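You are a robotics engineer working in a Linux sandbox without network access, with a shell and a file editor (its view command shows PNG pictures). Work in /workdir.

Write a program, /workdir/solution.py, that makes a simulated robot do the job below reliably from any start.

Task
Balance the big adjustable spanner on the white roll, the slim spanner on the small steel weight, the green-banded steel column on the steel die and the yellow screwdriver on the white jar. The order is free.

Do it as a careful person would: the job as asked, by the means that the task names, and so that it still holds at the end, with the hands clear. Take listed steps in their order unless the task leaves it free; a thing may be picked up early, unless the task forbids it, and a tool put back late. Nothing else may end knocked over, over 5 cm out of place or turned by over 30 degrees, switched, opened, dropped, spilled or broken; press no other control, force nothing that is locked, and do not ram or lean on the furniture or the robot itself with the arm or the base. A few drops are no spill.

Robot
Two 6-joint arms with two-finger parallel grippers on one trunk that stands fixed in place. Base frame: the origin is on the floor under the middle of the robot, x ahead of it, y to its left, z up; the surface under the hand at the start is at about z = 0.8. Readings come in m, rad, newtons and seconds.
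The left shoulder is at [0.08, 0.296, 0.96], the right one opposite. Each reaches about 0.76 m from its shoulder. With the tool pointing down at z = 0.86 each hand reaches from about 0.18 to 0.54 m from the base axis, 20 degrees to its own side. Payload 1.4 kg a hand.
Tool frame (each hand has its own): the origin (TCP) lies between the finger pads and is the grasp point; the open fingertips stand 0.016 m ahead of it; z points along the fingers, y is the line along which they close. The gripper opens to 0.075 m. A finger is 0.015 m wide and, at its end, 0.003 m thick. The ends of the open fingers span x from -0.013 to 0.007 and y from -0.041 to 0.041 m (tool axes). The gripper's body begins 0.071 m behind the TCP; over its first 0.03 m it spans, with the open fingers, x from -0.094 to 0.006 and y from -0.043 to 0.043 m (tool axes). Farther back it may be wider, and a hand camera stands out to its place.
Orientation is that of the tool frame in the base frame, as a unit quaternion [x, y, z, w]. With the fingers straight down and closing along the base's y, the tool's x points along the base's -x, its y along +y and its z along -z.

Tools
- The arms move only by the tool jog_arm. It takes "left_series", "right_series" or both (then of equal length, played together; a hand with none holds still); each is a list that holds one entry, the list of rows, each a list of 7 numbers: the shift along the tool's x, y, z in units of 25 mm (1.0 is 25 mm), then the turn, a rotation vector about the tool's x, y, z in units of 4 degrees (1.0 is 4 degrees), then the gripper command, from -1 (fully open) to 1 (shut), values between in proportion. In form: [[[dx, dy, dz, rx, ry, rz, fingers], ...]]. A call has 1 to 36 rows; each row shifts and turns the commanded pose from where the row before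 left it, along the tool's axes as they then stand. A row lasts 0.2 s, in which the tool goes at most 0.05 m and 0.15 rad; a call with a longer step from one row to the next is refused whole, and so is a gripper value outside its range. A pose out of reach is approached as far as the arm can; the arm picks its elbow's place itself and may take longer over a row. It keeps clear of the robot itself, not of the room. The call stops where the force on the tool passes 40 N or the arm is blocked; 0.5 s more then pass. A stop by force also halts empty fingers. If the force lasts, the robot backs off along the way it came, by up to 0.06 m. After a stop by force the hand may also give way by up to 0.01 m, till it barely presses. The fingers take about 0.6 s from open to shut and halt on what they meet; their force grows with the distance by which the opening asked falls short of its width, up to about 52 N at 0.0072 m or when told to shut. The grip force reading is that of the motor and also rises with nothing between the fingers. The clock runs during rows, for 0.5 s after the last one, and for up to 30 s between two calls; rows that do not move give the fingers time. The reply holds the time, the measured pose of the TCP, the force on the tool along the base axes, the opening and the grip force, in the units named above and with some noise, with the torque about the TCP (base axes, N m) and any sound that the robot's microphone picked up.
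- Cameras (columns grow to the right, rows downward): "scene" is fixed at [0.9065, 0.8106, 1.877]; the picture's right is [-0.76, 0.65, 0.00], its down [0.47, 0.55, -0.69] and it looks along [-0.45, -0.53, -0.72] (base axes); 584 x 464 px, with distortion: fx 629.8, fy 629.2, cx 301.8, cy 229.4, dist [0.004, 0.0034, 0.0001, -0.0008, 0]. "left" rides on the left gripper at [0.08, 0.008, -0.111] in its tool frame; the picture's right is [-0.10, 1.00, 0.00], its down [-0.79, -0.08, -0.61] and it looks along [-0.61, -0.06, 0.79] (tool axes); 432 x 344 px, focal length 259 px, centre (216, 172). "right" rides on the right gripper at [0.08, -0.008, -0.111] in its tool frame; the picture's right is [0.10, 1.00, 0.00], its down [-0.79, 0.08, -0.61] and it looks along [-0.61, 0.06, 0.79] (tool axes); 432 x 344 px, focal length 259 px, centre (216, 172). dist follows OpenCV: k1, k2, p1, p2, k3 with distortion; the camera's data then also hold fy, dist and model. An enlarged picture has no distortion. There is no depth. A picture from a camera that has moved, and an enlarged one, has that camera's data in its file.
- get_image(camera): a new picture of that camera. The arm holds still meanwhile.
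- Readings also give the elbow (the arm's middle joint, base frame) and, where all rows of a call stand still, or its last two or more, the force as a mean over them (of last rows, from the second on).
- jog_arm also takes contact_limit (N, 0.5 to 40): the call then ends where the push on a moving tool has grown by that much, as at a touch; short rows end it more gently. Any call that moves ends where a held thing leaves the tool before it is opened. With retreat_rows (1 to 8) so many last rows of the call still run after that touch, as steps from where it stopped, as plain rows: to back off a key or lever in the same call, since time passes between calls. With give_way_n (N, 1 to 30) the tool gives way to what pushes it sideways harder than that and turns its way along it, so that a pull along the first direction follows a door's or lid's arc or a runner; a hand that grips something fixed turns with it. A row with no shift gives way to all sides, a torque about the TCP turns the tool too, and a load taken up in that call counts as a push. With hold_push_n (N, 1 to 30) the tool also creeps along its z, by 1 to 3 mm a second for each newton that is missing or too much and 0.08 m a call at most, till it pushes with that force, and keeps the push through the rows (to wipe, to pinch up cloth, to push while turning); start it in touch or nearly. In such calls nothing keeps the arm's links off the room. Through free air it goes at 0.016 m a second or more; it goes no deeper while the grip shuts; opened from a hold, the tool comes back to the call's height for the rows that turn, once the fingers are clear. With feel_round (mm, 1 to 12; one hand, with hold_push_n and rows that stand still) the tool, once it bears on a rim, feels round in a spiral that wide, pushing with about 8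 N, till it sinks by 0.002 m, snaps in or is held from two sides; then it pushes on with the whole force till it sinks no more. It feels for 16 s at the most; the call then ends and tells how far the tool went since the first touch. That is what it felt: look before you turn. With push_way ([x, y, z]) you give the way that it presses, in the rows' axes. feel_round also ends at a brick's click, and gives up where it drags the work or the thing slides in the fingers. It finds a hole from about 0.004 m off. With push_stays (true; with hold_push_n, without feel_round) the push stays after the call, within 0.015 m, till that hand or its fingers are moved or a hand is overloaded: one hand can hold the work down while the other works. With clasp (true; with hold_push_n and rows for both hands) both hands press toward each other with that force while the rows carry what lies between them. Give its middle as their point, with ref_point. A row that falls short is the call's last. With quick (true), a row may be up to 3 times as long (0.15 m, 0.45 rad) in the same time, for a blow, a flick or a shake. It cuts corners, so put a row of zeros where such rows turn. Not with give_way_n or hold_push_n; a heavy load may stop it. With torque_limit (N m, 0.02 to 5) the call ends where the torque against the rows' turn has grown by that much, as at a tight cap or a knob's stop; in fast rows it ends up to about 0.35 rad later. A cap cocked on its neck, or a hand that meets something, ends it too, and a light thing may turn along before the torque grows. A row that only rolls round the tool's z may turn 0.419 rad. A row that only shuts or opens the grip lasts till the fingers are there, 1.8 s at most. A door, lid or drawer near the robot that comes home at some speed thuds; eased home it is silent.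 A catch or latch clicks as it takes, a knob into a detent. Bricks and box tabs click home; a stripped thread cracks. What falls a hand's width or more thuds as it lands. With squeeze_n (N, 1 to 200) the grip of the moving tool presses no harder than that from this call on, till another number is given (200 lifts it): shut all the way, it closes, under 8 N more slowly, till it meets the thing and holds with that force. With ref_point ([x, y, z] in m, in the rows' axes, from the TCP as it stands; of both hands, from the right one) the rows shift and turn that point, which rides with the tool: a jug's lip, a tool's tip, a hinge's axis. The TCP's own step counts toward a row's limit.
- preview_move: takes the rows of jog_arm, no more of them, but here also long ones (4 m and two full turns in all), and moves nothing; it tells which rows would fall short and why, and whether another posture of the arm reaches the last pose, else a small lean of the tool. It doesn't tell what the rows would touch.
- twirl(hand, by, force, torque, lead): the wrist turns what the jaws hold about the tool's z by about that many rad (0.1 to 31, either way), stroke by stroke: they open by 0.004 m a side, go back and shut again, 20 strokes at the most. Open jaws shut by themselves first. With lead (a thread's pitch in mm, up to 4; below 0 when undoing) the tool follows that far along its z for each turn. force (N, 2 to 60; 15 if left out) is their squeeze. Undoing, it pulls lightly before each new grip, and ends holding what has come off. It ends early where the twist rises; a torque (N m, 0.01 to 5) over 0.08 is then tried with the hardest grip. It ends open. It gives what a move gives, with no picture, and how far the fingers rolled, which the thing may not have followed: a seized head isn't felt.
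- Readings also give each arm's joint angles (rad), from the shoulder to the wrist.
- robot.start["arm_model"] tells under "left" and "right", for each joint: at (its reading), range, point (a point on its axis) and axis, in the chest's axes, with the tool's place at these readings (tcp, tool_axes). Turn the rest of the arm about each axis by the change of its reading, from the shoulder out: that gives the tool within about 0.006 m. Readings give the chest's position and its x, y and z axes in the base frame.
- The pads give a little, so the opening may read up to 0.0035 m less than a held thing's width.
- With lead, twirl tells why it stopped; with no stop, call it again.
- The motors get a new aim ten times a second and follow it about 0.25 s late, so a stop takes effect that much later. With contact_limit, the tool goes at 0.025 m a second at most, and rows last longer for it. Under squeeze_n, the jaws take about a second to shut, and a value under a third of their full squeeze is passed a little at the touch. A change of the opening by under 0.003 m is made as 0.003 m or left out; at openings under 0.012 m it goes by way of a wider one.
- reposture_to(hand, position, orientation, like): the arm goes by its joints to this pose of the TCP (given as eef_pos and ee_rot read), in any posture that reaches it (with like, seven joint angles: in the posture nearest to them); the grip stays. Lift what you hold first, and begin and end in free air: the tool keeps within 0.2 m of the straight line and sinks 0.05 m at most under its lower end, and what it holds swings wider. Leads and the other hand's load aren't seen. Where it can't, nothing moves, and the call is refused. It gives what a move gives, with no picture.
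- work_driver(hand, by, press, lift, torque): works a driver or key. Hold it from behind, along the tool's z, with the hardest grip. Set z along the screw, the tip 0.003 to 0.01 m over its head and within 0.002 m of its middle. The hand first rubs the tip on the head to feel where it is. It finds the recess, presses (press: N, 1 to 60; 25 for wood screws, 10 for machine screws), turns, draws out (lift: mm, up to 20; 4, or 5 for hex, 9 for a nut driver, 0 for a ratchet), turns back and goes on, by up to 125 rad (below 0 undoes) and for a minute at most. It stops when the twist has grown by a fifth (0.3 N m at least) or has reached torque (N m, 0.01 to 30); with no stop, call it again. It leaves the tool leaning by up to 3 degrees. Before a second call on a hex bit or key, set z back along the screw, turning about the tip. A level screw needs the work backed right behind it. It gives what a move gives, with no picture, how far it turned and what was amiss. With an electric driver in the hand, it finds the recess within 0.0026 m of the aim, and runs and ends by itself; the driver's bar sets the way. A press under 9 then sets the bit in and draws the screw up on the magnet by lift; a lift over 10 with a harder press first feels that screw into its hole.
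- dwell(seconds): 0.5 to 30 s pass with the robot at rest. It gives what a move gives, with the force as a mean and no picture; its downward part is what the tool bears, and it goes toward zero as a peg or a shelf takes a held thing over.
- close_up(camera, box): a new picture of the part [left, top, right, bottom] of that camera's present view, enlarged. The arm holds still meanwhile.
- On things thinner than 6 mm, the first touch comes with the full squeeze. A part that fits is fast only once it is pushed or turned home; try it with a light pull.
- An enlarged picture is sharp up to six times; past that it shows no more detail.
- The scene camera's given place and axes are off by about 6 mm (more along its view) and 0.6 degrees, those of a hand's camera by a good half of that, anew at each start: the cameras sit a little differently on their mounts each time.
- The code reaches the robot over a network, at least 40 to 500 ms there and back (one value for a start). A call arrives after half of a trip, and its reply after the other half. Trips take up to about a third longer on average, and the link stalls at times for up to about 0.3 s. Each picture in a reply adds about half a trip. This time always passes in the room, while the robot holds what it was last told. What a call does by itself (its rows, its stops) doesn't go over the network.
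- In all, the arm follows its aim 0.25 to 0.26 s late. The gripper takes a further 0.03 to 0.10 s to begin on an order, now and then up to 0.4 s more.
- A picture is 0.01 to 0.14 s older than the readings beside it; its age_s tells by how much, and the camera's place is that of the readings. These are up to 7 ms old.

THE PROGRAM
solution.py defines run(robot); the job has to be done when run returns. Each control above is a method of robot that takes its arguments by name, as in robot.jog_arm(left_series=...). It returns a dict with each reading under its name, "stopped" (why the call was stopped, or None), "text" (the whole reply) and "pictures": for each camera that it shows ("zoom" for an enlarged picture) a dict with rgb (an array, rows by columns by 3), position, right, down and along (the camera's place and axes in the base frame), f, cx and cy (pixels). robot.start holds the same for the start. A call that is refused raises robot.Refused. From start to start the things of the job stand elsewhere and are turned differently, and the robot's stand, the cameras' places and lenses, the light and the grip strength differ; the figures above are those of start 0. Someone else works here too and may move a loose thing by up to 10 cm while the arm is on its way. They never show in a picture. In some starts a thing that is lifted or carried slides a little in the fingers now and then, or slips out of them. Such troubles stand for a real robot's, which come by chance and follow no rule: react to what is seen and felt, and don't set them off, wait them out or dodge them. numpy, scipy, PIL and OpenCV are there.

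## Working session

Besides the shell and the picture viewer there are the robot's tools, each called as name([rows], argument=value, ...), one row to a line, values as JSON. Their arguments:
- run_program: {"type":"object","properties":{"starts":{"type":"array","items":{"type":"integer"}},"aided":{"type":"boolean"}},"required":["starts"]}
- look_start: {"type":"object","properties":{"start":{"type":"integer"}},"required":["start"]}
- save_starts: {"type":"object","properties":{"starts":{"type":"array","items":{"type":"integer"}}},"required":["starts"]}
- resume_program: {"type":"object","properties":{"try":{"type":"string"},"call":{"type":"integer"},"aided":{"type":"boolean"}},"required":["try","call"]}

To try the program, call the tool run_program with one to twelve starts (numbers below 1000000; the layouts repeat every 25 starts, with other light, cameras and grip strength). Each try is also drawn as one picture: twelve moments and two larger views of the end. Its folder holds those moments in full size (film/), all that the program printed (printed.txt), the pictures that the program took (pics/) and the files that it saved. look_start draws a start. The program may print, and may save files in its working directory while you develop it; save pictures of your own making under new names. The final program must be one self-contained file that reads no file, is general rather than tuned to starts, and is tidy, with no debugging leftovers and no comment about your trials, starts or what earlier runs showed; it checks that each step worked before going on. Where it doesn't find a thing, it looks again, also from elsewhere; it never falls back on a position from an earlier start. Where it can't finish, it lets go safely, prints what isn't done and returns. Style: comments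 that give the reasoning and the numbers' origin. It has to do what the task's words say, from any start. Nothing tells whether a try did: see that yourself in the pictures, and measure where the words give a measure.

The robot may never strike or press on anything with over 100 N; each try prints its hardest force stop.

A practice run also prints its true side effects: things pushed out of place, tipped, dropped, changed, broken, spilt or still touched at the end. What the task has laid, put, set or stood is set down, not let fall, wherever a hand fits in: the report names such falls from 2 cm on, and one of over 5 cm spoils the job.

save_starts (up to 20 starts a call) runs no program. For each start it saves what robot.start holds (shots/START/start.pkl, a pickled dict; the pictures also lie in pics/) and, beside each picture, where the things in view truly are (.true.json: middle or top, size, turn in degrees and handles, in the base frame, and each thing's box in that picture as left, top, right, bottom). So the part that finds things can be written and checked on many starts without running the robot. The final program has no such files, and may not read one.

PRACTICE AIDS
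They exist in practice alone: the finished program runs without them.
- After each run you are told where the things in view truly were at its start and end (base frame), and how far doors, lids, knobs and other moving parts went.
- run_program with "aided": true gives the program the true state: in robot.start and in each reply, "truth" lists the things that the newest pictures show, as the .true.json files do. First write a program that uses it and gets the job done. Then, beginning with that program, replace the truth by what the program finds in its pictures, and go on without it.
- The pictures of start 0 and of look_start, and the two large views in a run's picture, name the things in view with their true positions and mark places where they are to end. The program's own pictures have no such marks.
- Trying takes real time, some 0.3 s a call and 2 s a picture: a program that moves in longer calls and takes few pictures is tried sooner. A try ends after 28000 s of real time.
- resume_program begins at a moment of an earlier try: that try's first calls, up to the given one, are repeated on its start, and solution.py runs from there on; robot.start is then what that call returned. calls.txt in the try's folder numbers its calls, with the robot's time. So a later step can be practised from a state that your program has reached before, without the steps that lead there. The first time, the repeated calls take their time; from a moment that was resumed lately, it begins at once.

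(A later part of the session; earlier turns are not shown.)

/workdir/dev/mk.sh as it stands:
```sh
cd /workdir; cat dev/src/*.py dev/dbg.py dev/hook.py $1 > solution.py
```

```bash
cd /workdir; cat dev/dbg.py dev/hook.py dev/vs.py dev/t11.py dev/mock.py; sh dev/mk.sh; python3 -c "import solution"
```

```text
import pickle,time,glob,sys,os
np.set_printoptions(precision=1,suppress=True,linewidth=200)
TRUE={'adjustable spanner':BIG,'spanner':SLIM,'green-banded steel column':COLUMN,'flat screwdriver':DRIVER,'label roll':ROLL,'test weight':WEIGHT,'pellet die':DIE,'blending jar':JAR}
def true_poses(r):
    out={}
    for t in r.get('truth',[]):
        if t['name'] in TRUE:
            n=TRUE[t['name']]; c=t['centre']
            out[n]=pose(rot(Z*t['yaw']*DEG*(n in SUPPORT)),[c[0],c[1],BENCH+SHAPES[n].rest if c[2]<.82 or n not in SUPPORT else c[2]])
    return out
def draw(view,outlines,scale=1,gamma=.7,mask=None,text=''):
    im=(255*(view.rgb/255.)**gamma).astype('u1')
    if mask is not None: im[cv2.morphologyEx(mask,cv2.MORPH_GRADIENT,np.ones((2,2),'u1'))>0]=(0,120,255)
    im=cv2.resize(im,None,fx=scale,fy=scale,interpolation=cv2.INTER_CUBIC)
    for n,o in outlines.items():
        off,w=view.nearest_edges(o.uv,o.normals,1.)
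        for p,ww in zip(o.uv,w): cv2.circle(im,tuple(map(int,np.round(((p+.5)*scale-.5)*16))),10,(0,255,0) if ww>.25 else (255,0,255),-1,cv2.LINE_AA,4)
    cv2.putText(im,text+' '+' '.join('%s %.2f'%(n[:3],getattr(o,'quality',0)) for n,o in outlines.items()),(3,im.shape[0]-6),0,.42,(255,255,0),1,cv2.LINE_AA)
    return im
# dev only: logging
LOG=open('log.txt','w'); IMS=[]; TRUTH={}; CALLS=[0]; REC=[]; CUR=[None]
def note(*a): print('[%d]'%CALLS[0],*a,file=LOG,flush=True)
class Spy:
    def __init__(s,r): s.r=r; s.start=r.start; s.Refused=r.Refused
    def __getattr__(s,k):
        f=getattr(s.r,k)
        def g(**kw):
            CALLS[0]+=1; r=f(**kw); s.last=r
            for t in r.get('truth',None) or []:
                if t['name'] in TRUE:
                    n=TRUE[t['name']]; o=TRUTH.get(n)
                    if o and norm(np.subtract(o['centre'],t['centre']))>.004 and not any(a.load==n for a in JOB[0].arms.values()): note('* TRUE',n,o['centre'],o['yaw'],'->',t['centre'],t['yaw'],'tilt',t['tilt'])
                    TRUTH[n]=t
            if r.get('stopped'): note('* STOPPED',r['stopped'][:70],'tcp z %.0f'%max([a.tool[2,3]*1e3*bool(a.load) for a in JOB[0].arms.values()]))
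            if 'heard' in r['text']: note('* SOUND',[l for l in r['text'].split('\n') if 'heard' in l])
            return r
        return g
def rel6(T): return np.r_[T[:3,3]*1e3,rotvec(T[:3,:3])/DEG]
def wrap(cls,name):
    def deco(f):
        old=getattr(cls,name); setattr(cls,name,lambda s,*a,**k: f(old,s,*a,**k))
    return deco
LASTV=[None]
@wrap(World,'observe')
def _(old,s,view,names=None,search=True):
    new=view is not LASTV[0]; LASTV[0]=view
    if new:
        IMS.append(0); st={k:(v.copy() if hasattr(v,'copy') else v) for k,v in s.__dict__.items() if k!='shape'}
        REC.append((len(IMS)-1,st,view.camera,dict(rgb=cv2.imencode('.png',view.rgb)[1],f=view.f,cx=view.centre[0]+.5,cy=view.centre[1]+.5,position=view.given[:3,3],right=view.given[:3,0],down=view.given[:3,1],along=view.given[:3,2]),names,search,dict(TRUTH)))
    o=old(s,view,names,search); q=max([x.quality for x in o.values()]+[0])
    if new or q>IMS[-1]: IMS[-1]=q; cv2.imwrite('v%03d.jpg'%(len(IMS)-1),draw(view,o,text=str(len(IMS)-1))[...,::-1])
    for n,x in o.items(): QS[n]=max(QS.get(n,0),x.quality)
    return o
QS={}
def state(s,arm):
    w=s.world; m=CUR[0]; t=''
    if m is not None and m.name in w.anchor:
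        n=m.name; T=w.thing(n); su=SUPPORT[n]
        if su in w.anchor and norm(T[:2,3]-w.thing(su)[:2,3])<.09 and T[2,3]>.83:
            t+='rest '+str(rel6(inv(resting_pose(n,w.thing(su),heading(T)))@T)[:5])
            if n in TRUTH and su in TRUTH:
                a=TRUTH[n]; d=rot(-a['yaw']*DEG*Z)@(np.array(TRUTH[su]['centre'])-a['centre'])*1e3; t+=' true %.1f,%.1f z%.0f t%s'%(d[0]-HANDLING[n].balance*1e3,d[1],a['centre'][2]*1e3,a['tilt'])
        elif not w.holder[n]: t+='grasp '+str(rel6(inv(T)@arm.tool@inv(m.hold.grasp)))
        if w.holder[n]: t+=' inhand '+str(rel6(m.hold.held@w.in_hand(n)))
    return t
@wrap(Job,'look')
def _(old,s,arm,names,closely=None):
    QS.clear()
    try: return old(s,arm,names,closely)
    finally: note('  v%d'%(len(IMS)-1),state(s,arm),'w%.1f'%(arm.opening*1e3),' '.join('%s %.2f'%(n[:3],v) for n,v in QS.items() if n in names or v<SEEN))
@wrap(Job,'carry_out')
def _(old,s,m):
    CUR[0]=m; g=m.hold.grasp; z=g[:3,2]; fl=int(g[0,0]>0)
    note('* MOVE %s %s f%d g%d l%d t%d %.1f%s'%(m.name[:4],m.hold.hand,fl,round(at(g,PAD)[0]*1e3),round(math.asin(z[0])/DEG*(-1)**fl),round(math.atan2(z[1],-z[2])/DEG),m.cost,'' if m.final else ' RELAY'))
    try: return old(s,m)
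    except Trouble as e: note('* TROUBLE',str(e)[:90]); raise
@wrap(Job,'release')
def _(old,s,arm):
    note('* REL',state(s,arm),'lag',(arm.reading-arm.command)[:3,3]*1e3); return old(s,arm)
def moved(old,s,T,*a,**k):
    c=CALLS[0]; r=old(s,T,*a,**k); note('    %s n=%d err'%(old.__name__,CALLS[0]-c),(s.tool[:3,3]-T[:3,3])*1e3,'lag',(s.reading[:3,3]-s.command[:3,3])*1e3); return r
wrap(Arm,'descend')(moved); wrap(Arm,'touch')(moved)
@wrap(Eyes,'confirm')
def _(old,s,view,name,T,doubt):
    QS.clear(); r=old(s,view,name,T,doubt); e=''
    if name in TRUTH: e='off %.0f'%(norm(T[:2,3]-TRUTH[name]['centre'][:2])*1e3)
    note('  confirm' if r[1] else '* confirm',view.camera,name[:4],'v%d'%(len(IMS)-1),'%.2f'%QS.get(name,0),'OK' if r[1] else 'no',T[:3,3]*1e3,e); return r
@wrap(Job,'scan')
def _(old,s,name): note('* SCAN',name); return old(s,name)
@wrap(Job,'inspect')
def _(old,s):
    QS.clear(); r=old(s); note('  inspect',' '.join('%s %.2f%s'%(n[:3],QS.get(n,0),'B'*bool(n in SUPPORT and s.balanced(n))) for n in SHAPES)); return r
JOB=[None]
@wrap(Job,'run')
def _(old,s): JOB[0]=s; return old(s)
_run=run
def run(robot):
    import traceback
    try: _run(Spy(robot))
    except Exception: note(traceback.format_exc()); print(traceback.format_exc()[-400:])
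    pickle.dump(REC,open('rec.pkl','wb'))
import sys,cv2
sys.path.insert(0,'/workdir/dev')
from sheet import sheet
d=sys.argv[1]; ids=[]
for a in sys.argv[2].split(','):
    if '-' in a: x,y=a.split('-'); ids+=range(int(x),int(y)+1)
    else: ids.append(int(a))
ims=[cv2.imread('%s/v%03d.jpg'%(d,i))[...,::-1] for i in ids]
sheet(ims,'/workdir/viz/s.png',cols=int(sys.argv[3]) if len(sys.argv)>3 else 3)
exec(open('/workdir/dev/load.py').read())
def rel6(T): return np.r_[T[:3,3]*1e3,rotvec(T[:3,:3])/DEG]
def getw(r):
    w=World.__new__(World); import copy; w.__dict__=copy.deepcopy(r[1]); w.shape=dict(SHAPES); return w
def getv(r):
    p=dict(r[3])
    if p['rgb'].ndim<3: p['rgb']=cv2.imdecode(p['rgb'],1)
    return View(r[2],p)
# crude stand-in for the robot, to exercise the program's logic: python dev/mock.py layout seed p_slip p_move [hide]
import sys,os,json
exec(open('/workdir/dev/load.py').read())
layout,seed=int(sys.argv[1]),int(sys.argv[2]); PS,PM=float(sys.argv[3]),float(sys.argv[4]); HIDE=[n for n in SHAPES if n[:3] in sys.argv[5:]]
rng=np.random.default_rng(seed); NAMEOF={v:k for k,v in TRUE.items()}
COL={BIG:(200,200,200),SLIM:(190,190,195),COLUMN:(60,170,90),DRIVER:(220,190,70),ROLL:(235,235,230),WEIGHT:(150,150,155),DIE:(160,160,165),JAR:(200,70,65)}
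class Mock:
    class Refused(Exception): pass
    def __init__(s):
        st=pickle.load(open(f'/workdir/shots/{layout}/start.pkl','rb')); s.T={}
        for f in glob.glob(f'/workdir/shots/{layout}/pics/*.true.json'):
            d=json.load(open(f)); s.T.update(true_poses({'truth':d if isinstance(d,list) else d['things']}))
        assert len(s.T)==8
        s.shape=dict(SHAPES); s.w=w=World(st); w.x=np.linalg.cholesky(w.P)@rng.standard_normal(len(w.x))*.8
        for h in SIDE: w.x[w.slot[h,'drift']]=0
        s.cmd={h:read_pose(st,h) for h in SIDE}; s.held={h:None for h in SIDE}; s.scene={k:v for k,v in st['pictures']['scene'].items() if k not in('dist','fy')}
        s.given=View('scene',s.scene).given; s.movable=[n for n in SHAPES if rng.random()<PM]; s.tex=cv2.GaussianBlur(rng.normal(70,150,(1000,1300)).astype('f4'),(0,0),12)
        s.start=s.reply({c:s.picture(c) for c in('scene','left','right')})
    def reply(s,pics={},stopped=None):
        r=dict(stopped=stopped,text='',pictures=pics,truth=[dict(name=NAMEOF[n],centre=T[:3,3].round(3).tolist(),yaw=round(heading(T)/DEG),tilt=round(math.acos(min(1,T[2,2]))/DEG)) for n,T in s.T.items()])
        for h in SIDE:
            T=forward(h,s.w.q[h]); r[h+'_eef_pos']=T[:3,3]; r[h+'_ee_rot']=Rotation.from_matrix(T[:3,:3]).as_quat(); r[h+'_grip_width']=s.w.opening[h]
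        return r
    def picture(s,c,box=None):
        w=s.w
        if c=='scene': G=s.given; f,cx,cy,W,H=s.scene['f'],s.scene['cx'],s.scene['cy'],584,464; C=G@twist(w.x[w.slot['scene']])
        else: G=forward(c,w.q[c])@w.mount[c]; f,cx,cy,W,H=259,216,172,432,344; C=w.tool(c)@w.lens(c)
        if box: k=W/(box[2]-box[0]); f,cx,cy=f*k,(cx-box[0])*k,(cy-box[1])*k
        im=np.repeat(s.tex[:H,:W,None],3,2).clip(0,255).astype('u1'); px=lambda P:np.round((np.array([cx,cy])-.5+f*P[:,:2]/np.maximum(P[:,2:],.005)).clip(-2e4,2e4)*16).astype('i4')
        held=[v[0] for v in s.held.values() if v]
        for n in sorted(s.T,key=lambda n:(n in held,s.T[n][2,3]>.83,n not in SUPPORT)):
            T=inv(C)@s.T[n]
            if T[2,3]<.03 or (c=='scene' and n in HIDE): continue
            for part in s.shape[n].parts:
                inner=getattr(part,'part',part)
                if type(inner) in(Plate,Bar):
                    P=inner.corners if inner is part else at(part.T,inner.corners)
                    for z in np.linspace(-1,1,9)*(inner.half-inner.bevel/2)*(not inner.hole): cv2.fillPoly(im,[px(at(T,(P+(z+inner.half*inner.hole)*Z)*MM))],(70,70,70) if inner.hole else COL[n],cv2.LINE_AA,4)
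                else:
                    for j,hl in enumerate(part.hulls()): cv2.fillConvexPoly(im,cv2.convexHull(px(at(T,hl*MM))),tuple(int(v*(1 if n==DRIVER else .6+.4*(j%2==(n==JAR)))) for v in COL[n]),cv2.LINE_AA,4)
        if c!='scene':
            for sg in(1,-1):
                P=np.vstack([FINGER,[(-41,24,-48),(-41,1.5,-60)]])*MM+w.opening[c]/2*Y; cv2.fillPoly(im,[px(at(inv(w.lens(c)),P*[1,sg,1]))],(20,20,20),cv2.LINE_AA,4)
            cv2.fillConvexPoly(im,cv2.convexHull(px(at(inv(w.lens(c)),gripper_hulls(0)[-1]))),(20,20,20),8,4)
        return dict(rgb=(im+rng.normal(0,2,im.shape)).clip(0,255).astype('u1'),f=f,cx=cx,cy=cy,position=G[:3,3],right=G[:3,0],down=G[:3,1],along=G[:3,2])
    def get_image(s,camera): return s.reply({camera:s.picture(camera)})
    def close_up(s,camera,box): return s.reply({'zoom':s.picture(camera,box)})
    def scatter(s,n,r,turn):
        for k in range(500):
            T=on_bench(s.T[n][:2,3]+rng.uniform(-r,r,2)*(1+k/100),heading(s.T[n])+turn*rng.normal())@lie(SHAPES[n]); P=at(T,tool_points(n) if n in SUPPORT else SHAPES[n].points)
            if P[:,0].min()>.28 and T[0,3]<.62 and all(gap(P,m,s.T[m])>.008 for m in s.T if m!=n): s.T[n]=T; return
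    def low(s,h):
        T=s.w.tool(h); z=at(T,fingertips(s.w.opening[h]))[:,2].min()-BENCH
        if s.held[h]:
            n,G=s.held[h]; P=T@G; z=min(z,P[2,3]-BENCH-SHAPES[n].rest+MM); R=resting_pose(n,s.T[SUPPORT[n]],heading(P))
            if norm(R[:2,3]-P[:2,3])<.015: z=min(z,P[2,3]-R[2,3])
        return z
    def jog_arm(s,**k):
        (key,(rows,)),=k.items(); h=key.split('_')[0]; w=s.w; assert 1<=len(rows)<=36
        for r in rows:
            if norm(r[:3])*.025>.05 or norm(r[3:6])*4*DEG>.15 or abs(r[6])>1: raise s.Refused('row too long')
        for r in rows:
            s.cmd[h]=s.cmd[h]@pose(rot(np.array(r[3:6])*4*DEG),np.array(r[:3])*.025); q=inverse(h,s.cmd[h])
            if q is not None:
                old,z0=w.q[h],s.low(h); band=np.array([.25,.5,.5,.2,.2,.2])*DEG; w.q[h]=np.clip(old,q-band,q+band)
                if s.low(h)<min(z0,0): w.q[h]=old
            T=w.tool(h); want=(1-r[6])/2*.075
            if s.held[h]:
                n,G=s.held[h]; s.T[n]=T@G
                if want>w.opening[h]:
                    s.held[h]=None; R=resting_pose(n,s.T[SUPPORT[n]],heading(s.T[n])); d=s.T[n][:3,3]-R[:3,3]
                    if norm(d[:2])<(.005 if n==COLUMN else .01) and d[2]<.008: s.T[n]=shift(d*[1,1,0])@R
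                    elif s.T[n][2,3]<.83: s.T[n]=on_bench(s.T[n][:2,3],heading(s.T[n]))@lie(SHAPES[n])
                    else: print('FELL',n,d*1e3); s.scatter(n,.05,.5)
                elif norm(r[:3])>.5 and rng.random()<PS/12:
                    if rng.random()<.5: print('SLIDE',n); s.held[h]=n,shift(PAD)@twist(np.array([rng.normal(0,.006),0,.001,0,rng.normal(0,.08),0]))@shift(-PAD)@G
                    else:
                        print('SLIP',n); s.held[h]=None; w.opening[h]=0; s.scatter(n,.04,.5); s.cmd[h]=forward(h,w.q[h])
                        if n in TURNED_OVER and rng.random()<.5: s.shape[n]=TURNED_OVER[n]
                        return s.reply(stopped='the held thing left the tool')
            if not s.held[h]:
                for n in SUPPORT:
                    G=inv(s.T[n])@T; p=at(G,PAD)
                    if want<HANDLING[n].width<w.opening[h] and abs(p[0])<.1 and abs(G[1,3])<w.opening[h]/2 and p[2]<.008: s.held[h]=n,inv(squared(n,G)); w.opening[h]=HANDLING[n].width
                if not s.held[h]: w.opening[h]=want
            for n in list(s.movable):
                if norm(s.T[n][:3,3]-T[:3,3])<.11 and s.T[n][2,3]<.82 and not(s.held[h] and s.held[h][0]==n) and not any(v==n and s.T[u][2,3]>.83 and norm(s.T[u][:2,3]-s.T[n][:2,3])<.035 for u,v in SUPPORT.items()): s.movable.remove(n); print('MOVED',n); s.scatter(n,.07,.2)
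            P=at(T,hand_points(w.opening[h])); hold=s.held[h] and s.held[h][0]
            for n in SHAPES:
                if n not in SUPPORT and gap(P,n,s.T[n])<-.003 and SUPPORT.get(hold)!=n and norm(r[:3])>.5: print('HIT',n)
        return s.reply()
d='/tmp/mock/%d_%d'%(layout,seed); os.makedirs(d,exist_ok=True); os.chdir(d)
exec(open('/workdir/dev/hook.py').read())
t=time.time(); M=Mock(); run(M)
print(layout,seed,'%.0fs'%(time.time()-t),CALLS,{n[:3]:(s_:=norm((M.T[n]-resting_pose(n,M.T[SUPPORT[n]],heading(M.T[n])))[:3,3]))<.01 and round(float(s_)*1e3,1) for n in SUPPORT})
```

run_program(starts=[14,2], aided=true)

```text
start 14: the program ran to its end; ended at 983 s after 631 calls; force stops 0; side effects: blend jar tipped; blend jar on the floor; blend jar was pushed out of place; blend jar was dropped, not set down; picture: runs/015_start14/film.png
truly, at the start (base frame, m): adjustable spanner middle [0.414, -0.099, 0.808], turned -87.0 degrees; label roll middle [0.446, -0.414, 0.82], turned 173.0 degrees; spanner middle [0.512, 0.058, 0.804], turned -85.0 degrees; test weight middle [0.641, 0.096, 0.823], turned -41.0 degrees; green-banded steel column middle [0.626, -0.177, 0.807], turned 177.0 degrees; pellet die middle [0.488, -0.098, 0.833], turned -94.0 degrees; flat screwdriver middle [0.561, 0.223, 0.815], turned -154.0 degrees; blending jar middle [0.401, 0.417, 0.842], turned -156.0 degrees
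truly, at the end (base frame, m): adjustable spanner middle [0.473, -0.412, 0.846], turned 180.0 degrees; label roll middle [0.446, -0.414, 0.82], turned 173.0 degrees; spanner middle [0.512, 0.058, 0.804], turned -85.0 degrees; test weight middle [0.641, 0.096, 0.823], turned -41.0 degrees; green-banded steel column middle [0.527, -0.149, 0.842], turned 128.0 degrees; pellet die middle [0.488, -0.098, 0.833], turned -94.0 degrees; flat screwdriver middle [0.561, 0.223, 0.815], turned -154.0 degrees
truly, parts that move: middle monitor panel turns from -4 (shut) to 18 (open) degrees: -0.1 at the start, -0.1 to -0.1 on the way, -0.1 at the end; left monitor panel turns from -4 (shut) to 18 (open) degrees: -0.1 at the start, -0.1 to -0.1 on the way, -0.1 at the end; columns drawer slides from 0 (shut) to 380 (open) mm: 0 at the start, 0 to 0 on the way, 0 at the end
screwdriver: a pose is out of the left arm's reach
slim spanner: the left hand is held up on its way down
slim spanner: the left hand is held up on its way down
slim spanner: the left hand is held up on its way down
slim spanner: the left hand is held up on its way down
slim spanner: the left hand is held up on its way down
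slim spanner: the left hand is held up on its way down
slim spanner: the left hand is held up on its way down
column: the column is not seen where it was
column: a pose is out of the right arm's reach
Not done: the slim spanner is not balanced on the weight.
Not done: the column is not balanced on the die.
Not done: the screwdriver is not balanced on the jar.

start 2: the program ran to its end; ended at 536 s after 441 calls; force stops 0; side effects: none; picture: runs/015_start2/film.png
truly, at the start (base frame, m): adjustable spanner middle [0.402, -0.062, 0.808], turned 85.0 degrees; label roll middle [0.374, -0.273, 0.82], turned 75.0 degrees; spanner middle [0.437, 0.282, 0.804], turned 51.0 degrees; test weight middle [0.509, 0.167, 0.823], turned 122.0 degrees; green-banded steel column middle [0.562, -0.037, 0.807], turned -98.0 degrees; pellet die middle [0.486, -0.039, 0.833], turned 156.0 degrees; flat screwdriver middle [0.599, 0.226, 0.815], turned 81.0 degrees; blending jar middle [0.442, 0.502, 0.842], turned 62.0 degrees; columns drawer middle [0.5, 0.15, 0.622], slid to 0.0 (shut 0.0, open 0.38)
truly, at the end (base frame, m): adjustable spanner middle [0.351, -0.274, 0.846], turned -1.0 degrees; label roll middle [0.374, -0.273, 0.82], turned 75.0 degrees; spanner middle [0.509, 0.157, 0.848], turned 90.0 degrees; test weight middle [0.509, 0.167, 0.823], turned 122.0 degrees; green-banded steel column middle [0.49, -0.039, 0.872], turned -180.0 degrees; pellet die middle [0.486, -0.039, 0.833], turned 156.0 degrees; flat screwdriver middle [0.418, 0.506, 0.9], turned 159.0 degrees; blending jar middle [0.443, 0.495, 0.842], turned 60.0 degrees
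truly, parts that move: columns drawer slides from 0 (shut) to 380 (open) mm: 0 at the start, 0 to 0 on the way, 0 at the end; middle monitor panel turns from -4 (shut) to 18 (open) degrees: -0.1 at the start, -0.1 to -0.1 on the way, -0.1 at the end; left monitor panel turns from -4 (shut) to 18 (open) degrees: -0.1 at the start, -0.1 to -0.1 on the way, -0.1 at the end; guard columns drawer slides from 0 (shut) to 380 (open) mm: 0 at the start, 0 to 0 on the way, 0 at the end
slim spanner: stopped in row 6 (left hand): the held thing left the tool; the commanded pose is now the measured one
column: stopped in row 7 (right hand): the held thing left the tool; the commanded pose is now the measured one
All four tools were seen balanced on their supports, with the hands clear.
```

```bash
cd /workdir; ls runs/015_start14 | head -20; cat runs/015_start14/log.txt | cut -c1-220 | head -150
```

```text
calls.txt
film
film.png
log.txt
pics
printed.txt
rec.pkl
solution.py
v000.jpg
v001.jpg
v002.jpg
v003.jpg
v004.jpg
v005.jpg
v006.jpg
v007.jpg
v008.jpg
v009.jpg
v010.jpg
v011.jpg
[11]   confirm scene jar v5 0.77 OK [385.  422.5 800. ] off 17
[12]   confirm scene scre v6 0.49 OK [547.5 225.  815.5] off 14
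[13]   confirm scene scre v7 0.48 OK [557.5 230.  815.5] off 8
[14]   confirm scene scre v8 0.48 OK [537.5 220.  815.5] off 24
[15]   confirm scene roll v9 0.85 OK [ 435.  -412.5  800. ] off 11
[16]   confirm scene die v10 0.56 OK [475. -95. 800.] off 13
[17]   confirm scene adju v11 0.62 OK [ 405.  -100.   807.5] off 9
[18]   confirm scene colu v12 0.43 OK [ 615. -175.  807.] off 11
[19] * confirm scene colu v13 0.31 no [720.   5. 807.] off 205
[20]   confirm scene colu v14 0.44 OK [ 602.5 -175.   807. ] off 24
[21]   confirm scene slim v15 0.63 OK [497.5  60.  803.7] off 15
[22]   confirm scene weig v16 0.77 OK [627.5  97.5 800. ] off 14
[22]   inspect adj 0.00 sli 0.00 col 0.00 scr 0.00 rol 0.00 wei 0.77 die 0.00 jar 0.00
[22] * MOVE adju right f1 g12 l20 t0 1.7
[25]   v18 grasp [121.5 -16.8 139.9  -1.7  -2.2  -1.2] w37.8 adj 0.58
[28]   v20 grasp [59.8  3.4 73.8  0.7 -0.4  0.2] w37.8 adj 0.54
[33]     descend n=4 err [-0.6 -0.1 -0.4] lag [0.1 0.1 3.1]
[35]   v22 grasp [-0.2  0.8 29.8 -0.   0.5  0.2] w37.8 adj 0.59
[39]     descend n=4 err [-0.5 -0.4  0.6] lag [0.2 0.1 3.7]
[41]   v24 grasp [ 0.1  0.   9.   0.2  0.7 -0.1] w37.8 adj 0.51
[48]     touch n=7 err [-0.6 -0.1  0. ] lag [0.6 0.2 3.3]
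[51]   v26  inhand [-0.1  0.3 -0.2  0.1 -1.   0.3] w22.6 adj 0.51
[56]   v28 rest [40.8 -7.6 26.6 -1.1  2.9] true -37.8,9.2 z875 t4 inhand [ 8.4  0.9 -3.2  0.   3.   0.3] w20.3 adj 0.56 rol 0.86
[63]     descend n=6 err [0.9 0.1 0.7] lag [-2.9  0.1 -3. ]
[65]   v30 rest [ 0.5  1.1 15.4 -0.5 -0.3] true 2.0,0.0 z863 t1 inhand [ 8.3  0.9 -3.2 -0.   3.3  0.3] w20.3 adj 0.54 rol 0.90
[69]     descend n=4 err [-0.2  0.4  0.5] lag [-3.6 -0.4 -1.4]
[71]   v32 rest [-0.3 -0.6  6.6 -0.4 -0.3] true 3.0,2.0 z854 t1 inhand [ 8.3  0.8 -3.1 -0.1  3.4  0.4] w20.3 adj 0.54 rol 0.86
[80]     touch n=9 err [-0.2  0.1  3. ] lag [-3.6  0.7 -1.4]
[82]   v34 rest [-0.1 -0.8  0.5 -0.6 -0.5] true 2.0,2.0 z848 t1 inhand [ 8.3  0.7 -3.  -0.2  3.3  0.4] w20.3 adj 0.56 rol 0.84
[82] * REL rest [-0.1 -0.8  0.5 -0.6 -0.5] true 2.0,2.0 z848 t1 inhand [ 8.3  0.7 -3.  -0.2  3.3  0.4] lag [-3.6  0.7 -1.4]
[88]   v36 rest [-0.1 -1.  -0.6 -0.5 -3. ] true 3.0,2.0 z846 t3 w42.1 adj 0.55 rol 0.84 col 0.27
[93]   inspect adj 0.62B sli 0.70 col 0.42 scr 0.58 rol 0.87 wei 0.78 die 0.61 jar 0.73
[93] * MOVE scre left f1 g-50 l20 t0 0.5
[96]   v39 grasp [127.8  -2.6 153.1   2.5   1.4   2.2] w49.1 scr 0.76
[99]   v41 grasp [68.7 -2.6 66.8 -0.4  0.9  0.2] w49.1 scr 0.69
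[100] * TROUBLE a pose is out of the left arm's reach
[103] * TRUE jar [0.401, 0.417, 0.842] -156.0 -> [0.276, 0.095, 0.03] -101.0 tilt 90
[103] * SOUND ['heard: thud']
[108] * confirm scene jar v43 0.07 no [387.8 421.7 799.8] off 345
[109]   confirm scene colu v44 0.44 OK [ 613.3 -176.9  806.4] off 13
[109] * SCAN jar
[112] * confirm left jar v46 0.06 no [387.8 421.7 799.8] off 345
[115] * confirm left jar v48 0.07 no [387.8 421.7 799.8] off 345
[118] * confirm left jar v50 0.07 no [387.8 421.7 799.8] off 345
[120] * confirm left jar v51 0.00 no [387.8 421.7 799.8] off 346
[122] * confirm left jar v52 0.00 no [387.8 421.7 799.8] off 346
[125] * confirm right jar v53 0.00 no [387.8 421.7 799.8] off 347
[128] * confirm right jar v54 0.00 no [387.8 421.7 799.8] off 347
[131] * confirm right jar v55 0.00 no [387.8 421.7 799.8] off 347
[134] * confirm right jar v56 0.00 no [387.8 421.7 799.8] off 347
[137] * confirm right jar v57 0.00 no [387.8 421.7 799.8] off 347
[140] * confirm right jar v58 0.00 no [387.8 421.7 799.8] off 347
[141]   inspect adj 0.00B sli 0.00 col 0.00 scr 0.00 rol 0.00 wei 0.00 die 0.00 jar 0.00
[141] * MOVE slim left f0 g-17 l35 t0 4.8
[144]   v60 grasp [-4.2 -3.8 95.9  1.1  0.9  1.5] w31.6 sli 0.56
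[147]   v62 grasp [-80.2   0.1  29.5   1.7   3.9  -1.1] w31.6 sli 0.61
[148] * TROUBLE the left hand is held up on its way down
[156] * confirm scene jar v64 0.08 no [387.8 421.7 799.8] off 347
[157]   confirm scene colu v65 0.45 OK [ 613.5 -177.3  806.4] off 12
[157] * SCAN jar
[160] * confirm left jar v67 0.06 no [387.8 421.7 799.8] off 347
[163] * confirm left jar v69 0.07 no [387.8 421.7 799.8] off 347
[166] * confirm left jar v71 0.08 no [387.8 421.7 799.8] off 347
[168] * confirm left jar v72 0.00 no [387.8 421.7 799.8] off 347
[170] * confirm left jar v73 0.00 no [387.8 421.7 799.8] off 347
[173] * confirm right jar v74 0.00 no [387.8 421.7 799.8] off 347
[176] * confirm right jar v75 0.00 no [387.8 421.7 799.8] off 347
[179] * confirm right jar v76 0.00 no [387.8 421.7 799.8] off 347
[182] * confirm right jar v77 0.00 no [387.8 421.7 799.8] off 347
[185] * confirm right jar v78 0.00 no [387.8 421.7 799.8] off 347
[188] * confirm right jar v79 0.00 no [387.8 421.7 799.8] off 347
[189]   inspect adj 0.00B sli 0.00 col 0.00 scr 0.00 rol 0.00 wei 0.00 die 0.00 jar 0.00
[189] * MOVE slim left f0 g-17 l40 t0 5.0
[192]   v81 grasp [-6.3 -5.8 96.3  0.4  0.8  1.7] w31.6 sli 0.58
[195]   v83 grasp [-79.6  -2.1  24.9   1.1   9.3  -1. ] w31.6 sli 0.63
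[196] * TROUBLE the left hand is held up on its way down
[203] * confirm scene jar v85 0.08 no [387.8 421.7 799.8] off 347
[203] * SCAN jar
[206] * confirm left jar v87 0.06 no [387.8 421.7 799.8] off 347
[209] * confirm left jar v89 0.06 no [387.8 421.7 799.8] off 347
[212] * confirm left jar v91 0.07 no [387.8 421.7 799.8] off 347
[214] * confirm left jar v92 0.00 no [387.8 421.7 799.8] off 347
[216] * confirm left jar v93 0.00 no [387.8 421.7 799.8] off 347
[219] * confirm right jar v94 0.00 no [387.8 421.7 799.8] off 347
[222] * confirm right jar v95 0.00 no [387.8 421.7 799.8] off 347
[225] * confirm right jar v96 0.00 no [387.8 421.7 799.8] off 347
[228] * confirm right jar v97 0.00 no [387.8 421.7 799.8] off 347
[231] * confirm right jar v98 0.00 no [387.8 421.7 799.8] off 347
[234] * confirm right jar v99 0.00 no [387.8 421.7 799.8] off 347
[235]   inspect adj 0.00B sli 0.00 col 0.00 scr 0.00 rol 0.00 wei 0.00 die 0.00 jar 0.00
[235] * MOVE slim left f0 g-17 l40 t0 5.0
[238]   v101 grasp [-6.  -6.2 97.2  0.8  0.6  1.6] w30.8 sli 0.56
[241]   v103 grasp [-77.   -1.2  25.5   1.5   9.2  -1.2] w30.8 sli 0.62
[242] * TROUBLE the left hand is held up on its way down
[250] * confirm scene jar v105 0.08 no [387.8 421.7 799.8] off 347
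[251]   confirm scene colu v106 0.45 OK [ 613.5 -177.5  806.3] off 13
[251] * SCAN jar
[254] * confirm left jar v108 0.06 no [387.8 421.7 799.8] off 347
[257] * confirm left jar v110 0.06 no [387.8 421.7 799.8] off 347
[260] * confirm left jar v112 0.07 no [387.8 421.7 799.8] off 347
[262] * confirm left jar v113 0.00 no [387.8 421.7 799.8] off 347
[264] * confirm left jar v114 0.00 no [387.8 421.7 799.8] off 347
[267] * confirm right jar v115 0.00 no [387.8 421.7 799.8] off 347
[270] * confirm right jar v116 0.00 no [387.8 421.7 799.8] off 347
[273] * confirm right jar v117 0.00 no [387.8 421.7 799.8] off 347
[276] * confirm right jar v118 0.00 no [387.8 421.7 799.8] off 347
[279] * confirm right jar v119 0.00 no [387.8 421.7 799.8] off 347
[282] * confirm right jar v120 0.00 no [387.8 421.7 799.8] off 347
[283]   inspect adj 0.00B sli 0.00 col 0.00 scr 0.00 rol 0.00 wei 0.00 die 0.00 jar 0.00
[283] * MOVE slim left f0 g-17 l40 t0 5.0
[286]   v122 grasp [-4.5 -2.1 97.9  0.8  0.5 -0.6] w31.6 sli 0.50
[289]   v124 grasp [-80.3  -5.8  24.2   1.3   9.1   1.2] w31.6 sli 0.64
[290] * TROUBLE the left hand is held up on its way down
[297] * confirm scene jar v126 0.08 no [387.8 421.7 799.8] off 347
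[298]   confirm scene colu v127 0.45 OK [ 613.4 -177.5  806.2] off 13
[298] * SCAN jar
[301] * confirm left jar v129 0.06 no [387.8 421.7 799.8] off 347
[304] * confirm left jar v131 0.06 no [387.8 421.7 799.8] off 347
[307] * confirm left jar v133 0.07 no [387.8 421.7 799.8] off 347
[309] * confirm left jar v134 0.00 no [387.8 421.7 799.8] off 347
[311] * confirm left jar v135 0.00 no [387.8 421.7 799.8] off 347
[314] * confirm right jar v136 0.00 no [387.8 421.7 799.8] off 347
[317] * confirm right jar v137 0.00 no [387.8 421.7 799.8] off 347
[320] * confirm right jar v138 0.00 no [387.8 421.7 799.8] off 347
[323] * confirm right jar v139 0.00 no [387.8 421.7 799.8] off 347
[326] * confirm right jar v140 0.00 no [387.8 421.7 799.8] off 347
[329] * confirm right jar v141 0.00 no [387.8 421.7 799.8] off 347
[330]   inspect adj 0.00B sli 0.00 col 0.00 scr 0.00 rol 0.00 wei 0.00 die 0.00 jar 0.00
[330] * MOVE slim left f0 g-17 l40 t0 5.0
[333]   v143 grasp [-6.5 -2.9 98.2  0.6  0.6  0.7] w31.6 sli 0.59
[336]   v145 grasp [-78.8  -4.6  26.2   1.2   9.   -0.1] w31.6 sli 0.62
[337] * TROUBLE the left hand is held up on its way down
[344] * confirm scene jar v147 0.08 no [387.8 421.7 799.8] off 347
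[345]   confirm scene colu v148 0.45 OK [ 613.4 -177.6  806.2] off 13
[345] * SCAN jar
[348] * confirm left jar v150 0.06 no [387.8 421.7 799.8] off 347
[351] * confirm left jar v152 0.06 no [387.8 421.7 799.8] off 347
[354] * confirm left jar v154 0.06 no [387.8 421.7 799.8] off 347
[356] * confirm left jar v155 0.00 no [387.8 421.7 799.8] off 347
[358] * confirm left jar v156 0.00 no [387.8 421.7 799.8] off 347
[361] * confirm right jar v157 0.00 no [387.8 421.7 799.8] off 347
[364] * confirm right jar v158 0.00 no [387.8 421.7 799.8] off 347
[367] * confirm right jar v159 0.00 no [387.8 421.7 799.8] off 347
[370] * confirm right jar v160 0.00 no [387.8 421.7 799.8] off 347
[373] * confirm right jar v161 0.00 no [387.8 421.7 799.8] off 347
[376] * confirm right jar v162 0.00 no [387.8 421.7 799.8] off 347
[377]   inspect adj 0.00B sli 0.00 col 0.00 scr 0.00 rol 0.00 wei 0.00 die 0.00 jar 0.00
[377] * MOVE slim left f0 g-17 l40 t0 5.0
[380]   v164 grasp [-7.1 -5.2 97.3  0.5  0.6  1.5] w31.2 sli 0.57
[383]   v166 grasp [-81.   -3.   24.7   0.9   9.3  -1.1] w31.2 sli 0.62
```

View /workdir/runs/015_start14/film.png

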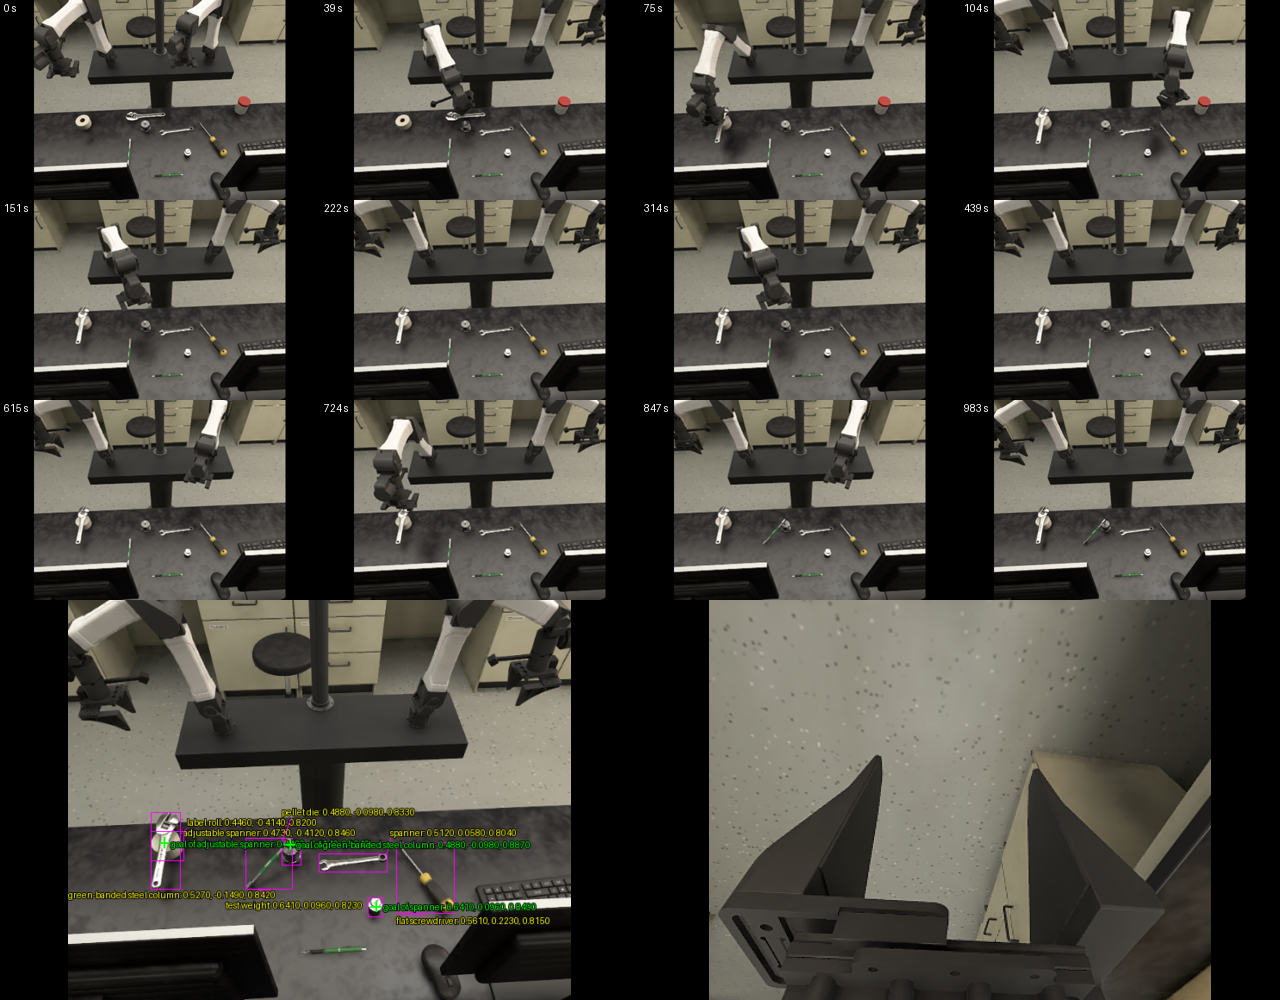

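```bash
cd /workdir; sed -n 93,104p runs/015_start14/calls.txt | cut -c1-260; grep -n "MOVE colu" runs/015_start14/log.txt; awk '/MOVE colu/{f=1} f' runs/015_start14/log.txt | grep -v "jar v" | cut -c1-220 | head -60
```

```text
93 95.6 s close_up
94 103.5 s jog_arm
95 103.5 s get_image
96 103.9 s close_up
97 106.0 s jog_arm
98 106.0 s get_image
99 106.5 s close_up
100 108.1 s jog_arm
101 110.3 s jog_arm
102 111.2 s jog_arm
103 117.1 s jog_arm
104 117.2 s close_up
185:[472] * MOVE colu right f1 g-18 l30 t0 1.1
225:[578] * MOVE colu right f1 g-18 l40 t-15 4.3
[472] * MOVE colu right f1 g-18 l30 t0 1.1
[475]   v205 grasp [167.1   5.4 147.4  -1.   -0.1   1. ] w30.4 col 0.52
[478]   v207 grasp [89.8 -2.9 72.1  0.1 -0.1  0.6] w30.4 col 0.44
[483]     descend n=4 err [-0.5 -0.2 -0.8] lag [-2.7  0.9  6.2]
[485]   v209 grasp [ 0.9 -0.2 25.2  0.1  0.9  0.1] w30.4 col 0.51
[490]     descend n=5 err [ 0.  -0.2 -0.9] lag [-1.5  1.   6.6]
[492]   v211 grasp [-1.6  0.2  5.9  0.1  0.7  0.1] w30.4 col 0.48
[495]     touch n=3 err [-0.5 -0.2  0. ] lag [-2.7  0.5  3.9]
[498]   v213  inhand [ 0.8  0.   0.6  0.1 -0.4 -0.3] w11.3 col 0.48
[502]   v215 rest [43.8 29.7 33.   0.7 -2. ] true -36.5,-29.5 z902 t1 inhand [ 1.1  0.1  0.7  0.1 -0.6 -0.3] w11.3 col 0.52 die 0.57
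[507]     descend n=4 err [-0.9 -0.4 -0.2] lag [-3.3  2.   4.8]
[509]   v217 rest [ 2.7  0.5 15.9 -0.5 -0.6] true 4.2,0.4 z886 t1 inhand [ 1.3  0.2  0.7  0.  -0.7 -0.2] w11.3 col 0.47 die 0.60
[513]     descend n=4 err [0.  0.2 0.6] lag [-3.   1.6  6.4]
[515]   v219 rest [-0.2 -0.5  6.5 -0.8 -0.3] true 6.3,1.3 z876 t1 inhand [ 0.9  0.2  0.5  0.  -0.6 -0.2] w11.3 col 0.46 die 0.60
[524]     touch n=9 err [ 0.2 -0.5  5.6] lag [-3.1  0.8  4.8]
[526]   v221 rest [-0.4  0.3  2.9 -0.6 -0.2] true 7.1,0.5 z873 t1 inhand [ 0.7  0.2  0.5  0.  -0.6 -0.3] w11.3 col 0.44 die 0.62
[526] * REL rest [-0.4  0.3  2.9 -0.6 -0.2] true 7.1,0.5 z873 t1 inhand [ 0.7  0.2  0.5  0.  -0.6 -0.3] lag [-3.1  0.8  4.8]
[532]   v223 rest [-2.7  0.7  2.7 -0.7 -0.1] true 64.2,-0.7 z842 t28 w34.3 col 0.31 die 0.56
[532] * TROUBLE the column is not seen where it was
[540] * confirm scene colu v226 0.10 no [ 477.2 -100.3  875.8] off 70
[541] * confirm scene colu v227 0.36 no [ 497.5 -155.   807. ] off 30
[542] * confirm scene colu v228 0.30 no [720.    2.5 807. ] off 245
[543] * confirm scene colu v229 0.35 no [ 490.  -147.5  807. ] off 37
[544]   confirm scene colu v230 0.51 OK [ 510.  -150.   833.3] off 17
[545]   confirm scene colu v231 0.44 OK [ 502.5 -152.5  820.4] off 25
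[546] * confirm scene colu v232 0.42 no [ 515.  -147.5  845.1] off 12
[546] * SCAN jar
[578]   inspect adj 0.00B sli 0.00 col 0.00 scr 0.00 rol 0.00 wei 0.00 die 0.00 jar 0.00
[578] * MOVE colu right f1 g-18 l40 t-15 4.3
[581]   v248 rest [-65.9   4.4 -41.4  22.5 -21.3] true 64.2,-0.7 z842 t28 w30.0 col 0.48
[584]   v250 rest [-59.6   0.9 -26.2  28.2 -27.9] true 64.2,-0.7 z842 t28 w30.0 col 0.60
[585] * TROUBLE a pose is out of the right arm's reach
[594] * SCAN jar
[631]   inspect adj 0.00B sli 0.00 col 0.00 scr 0.00 rol 0.00 wei 0.00 die 0.00 jar 0.00
```

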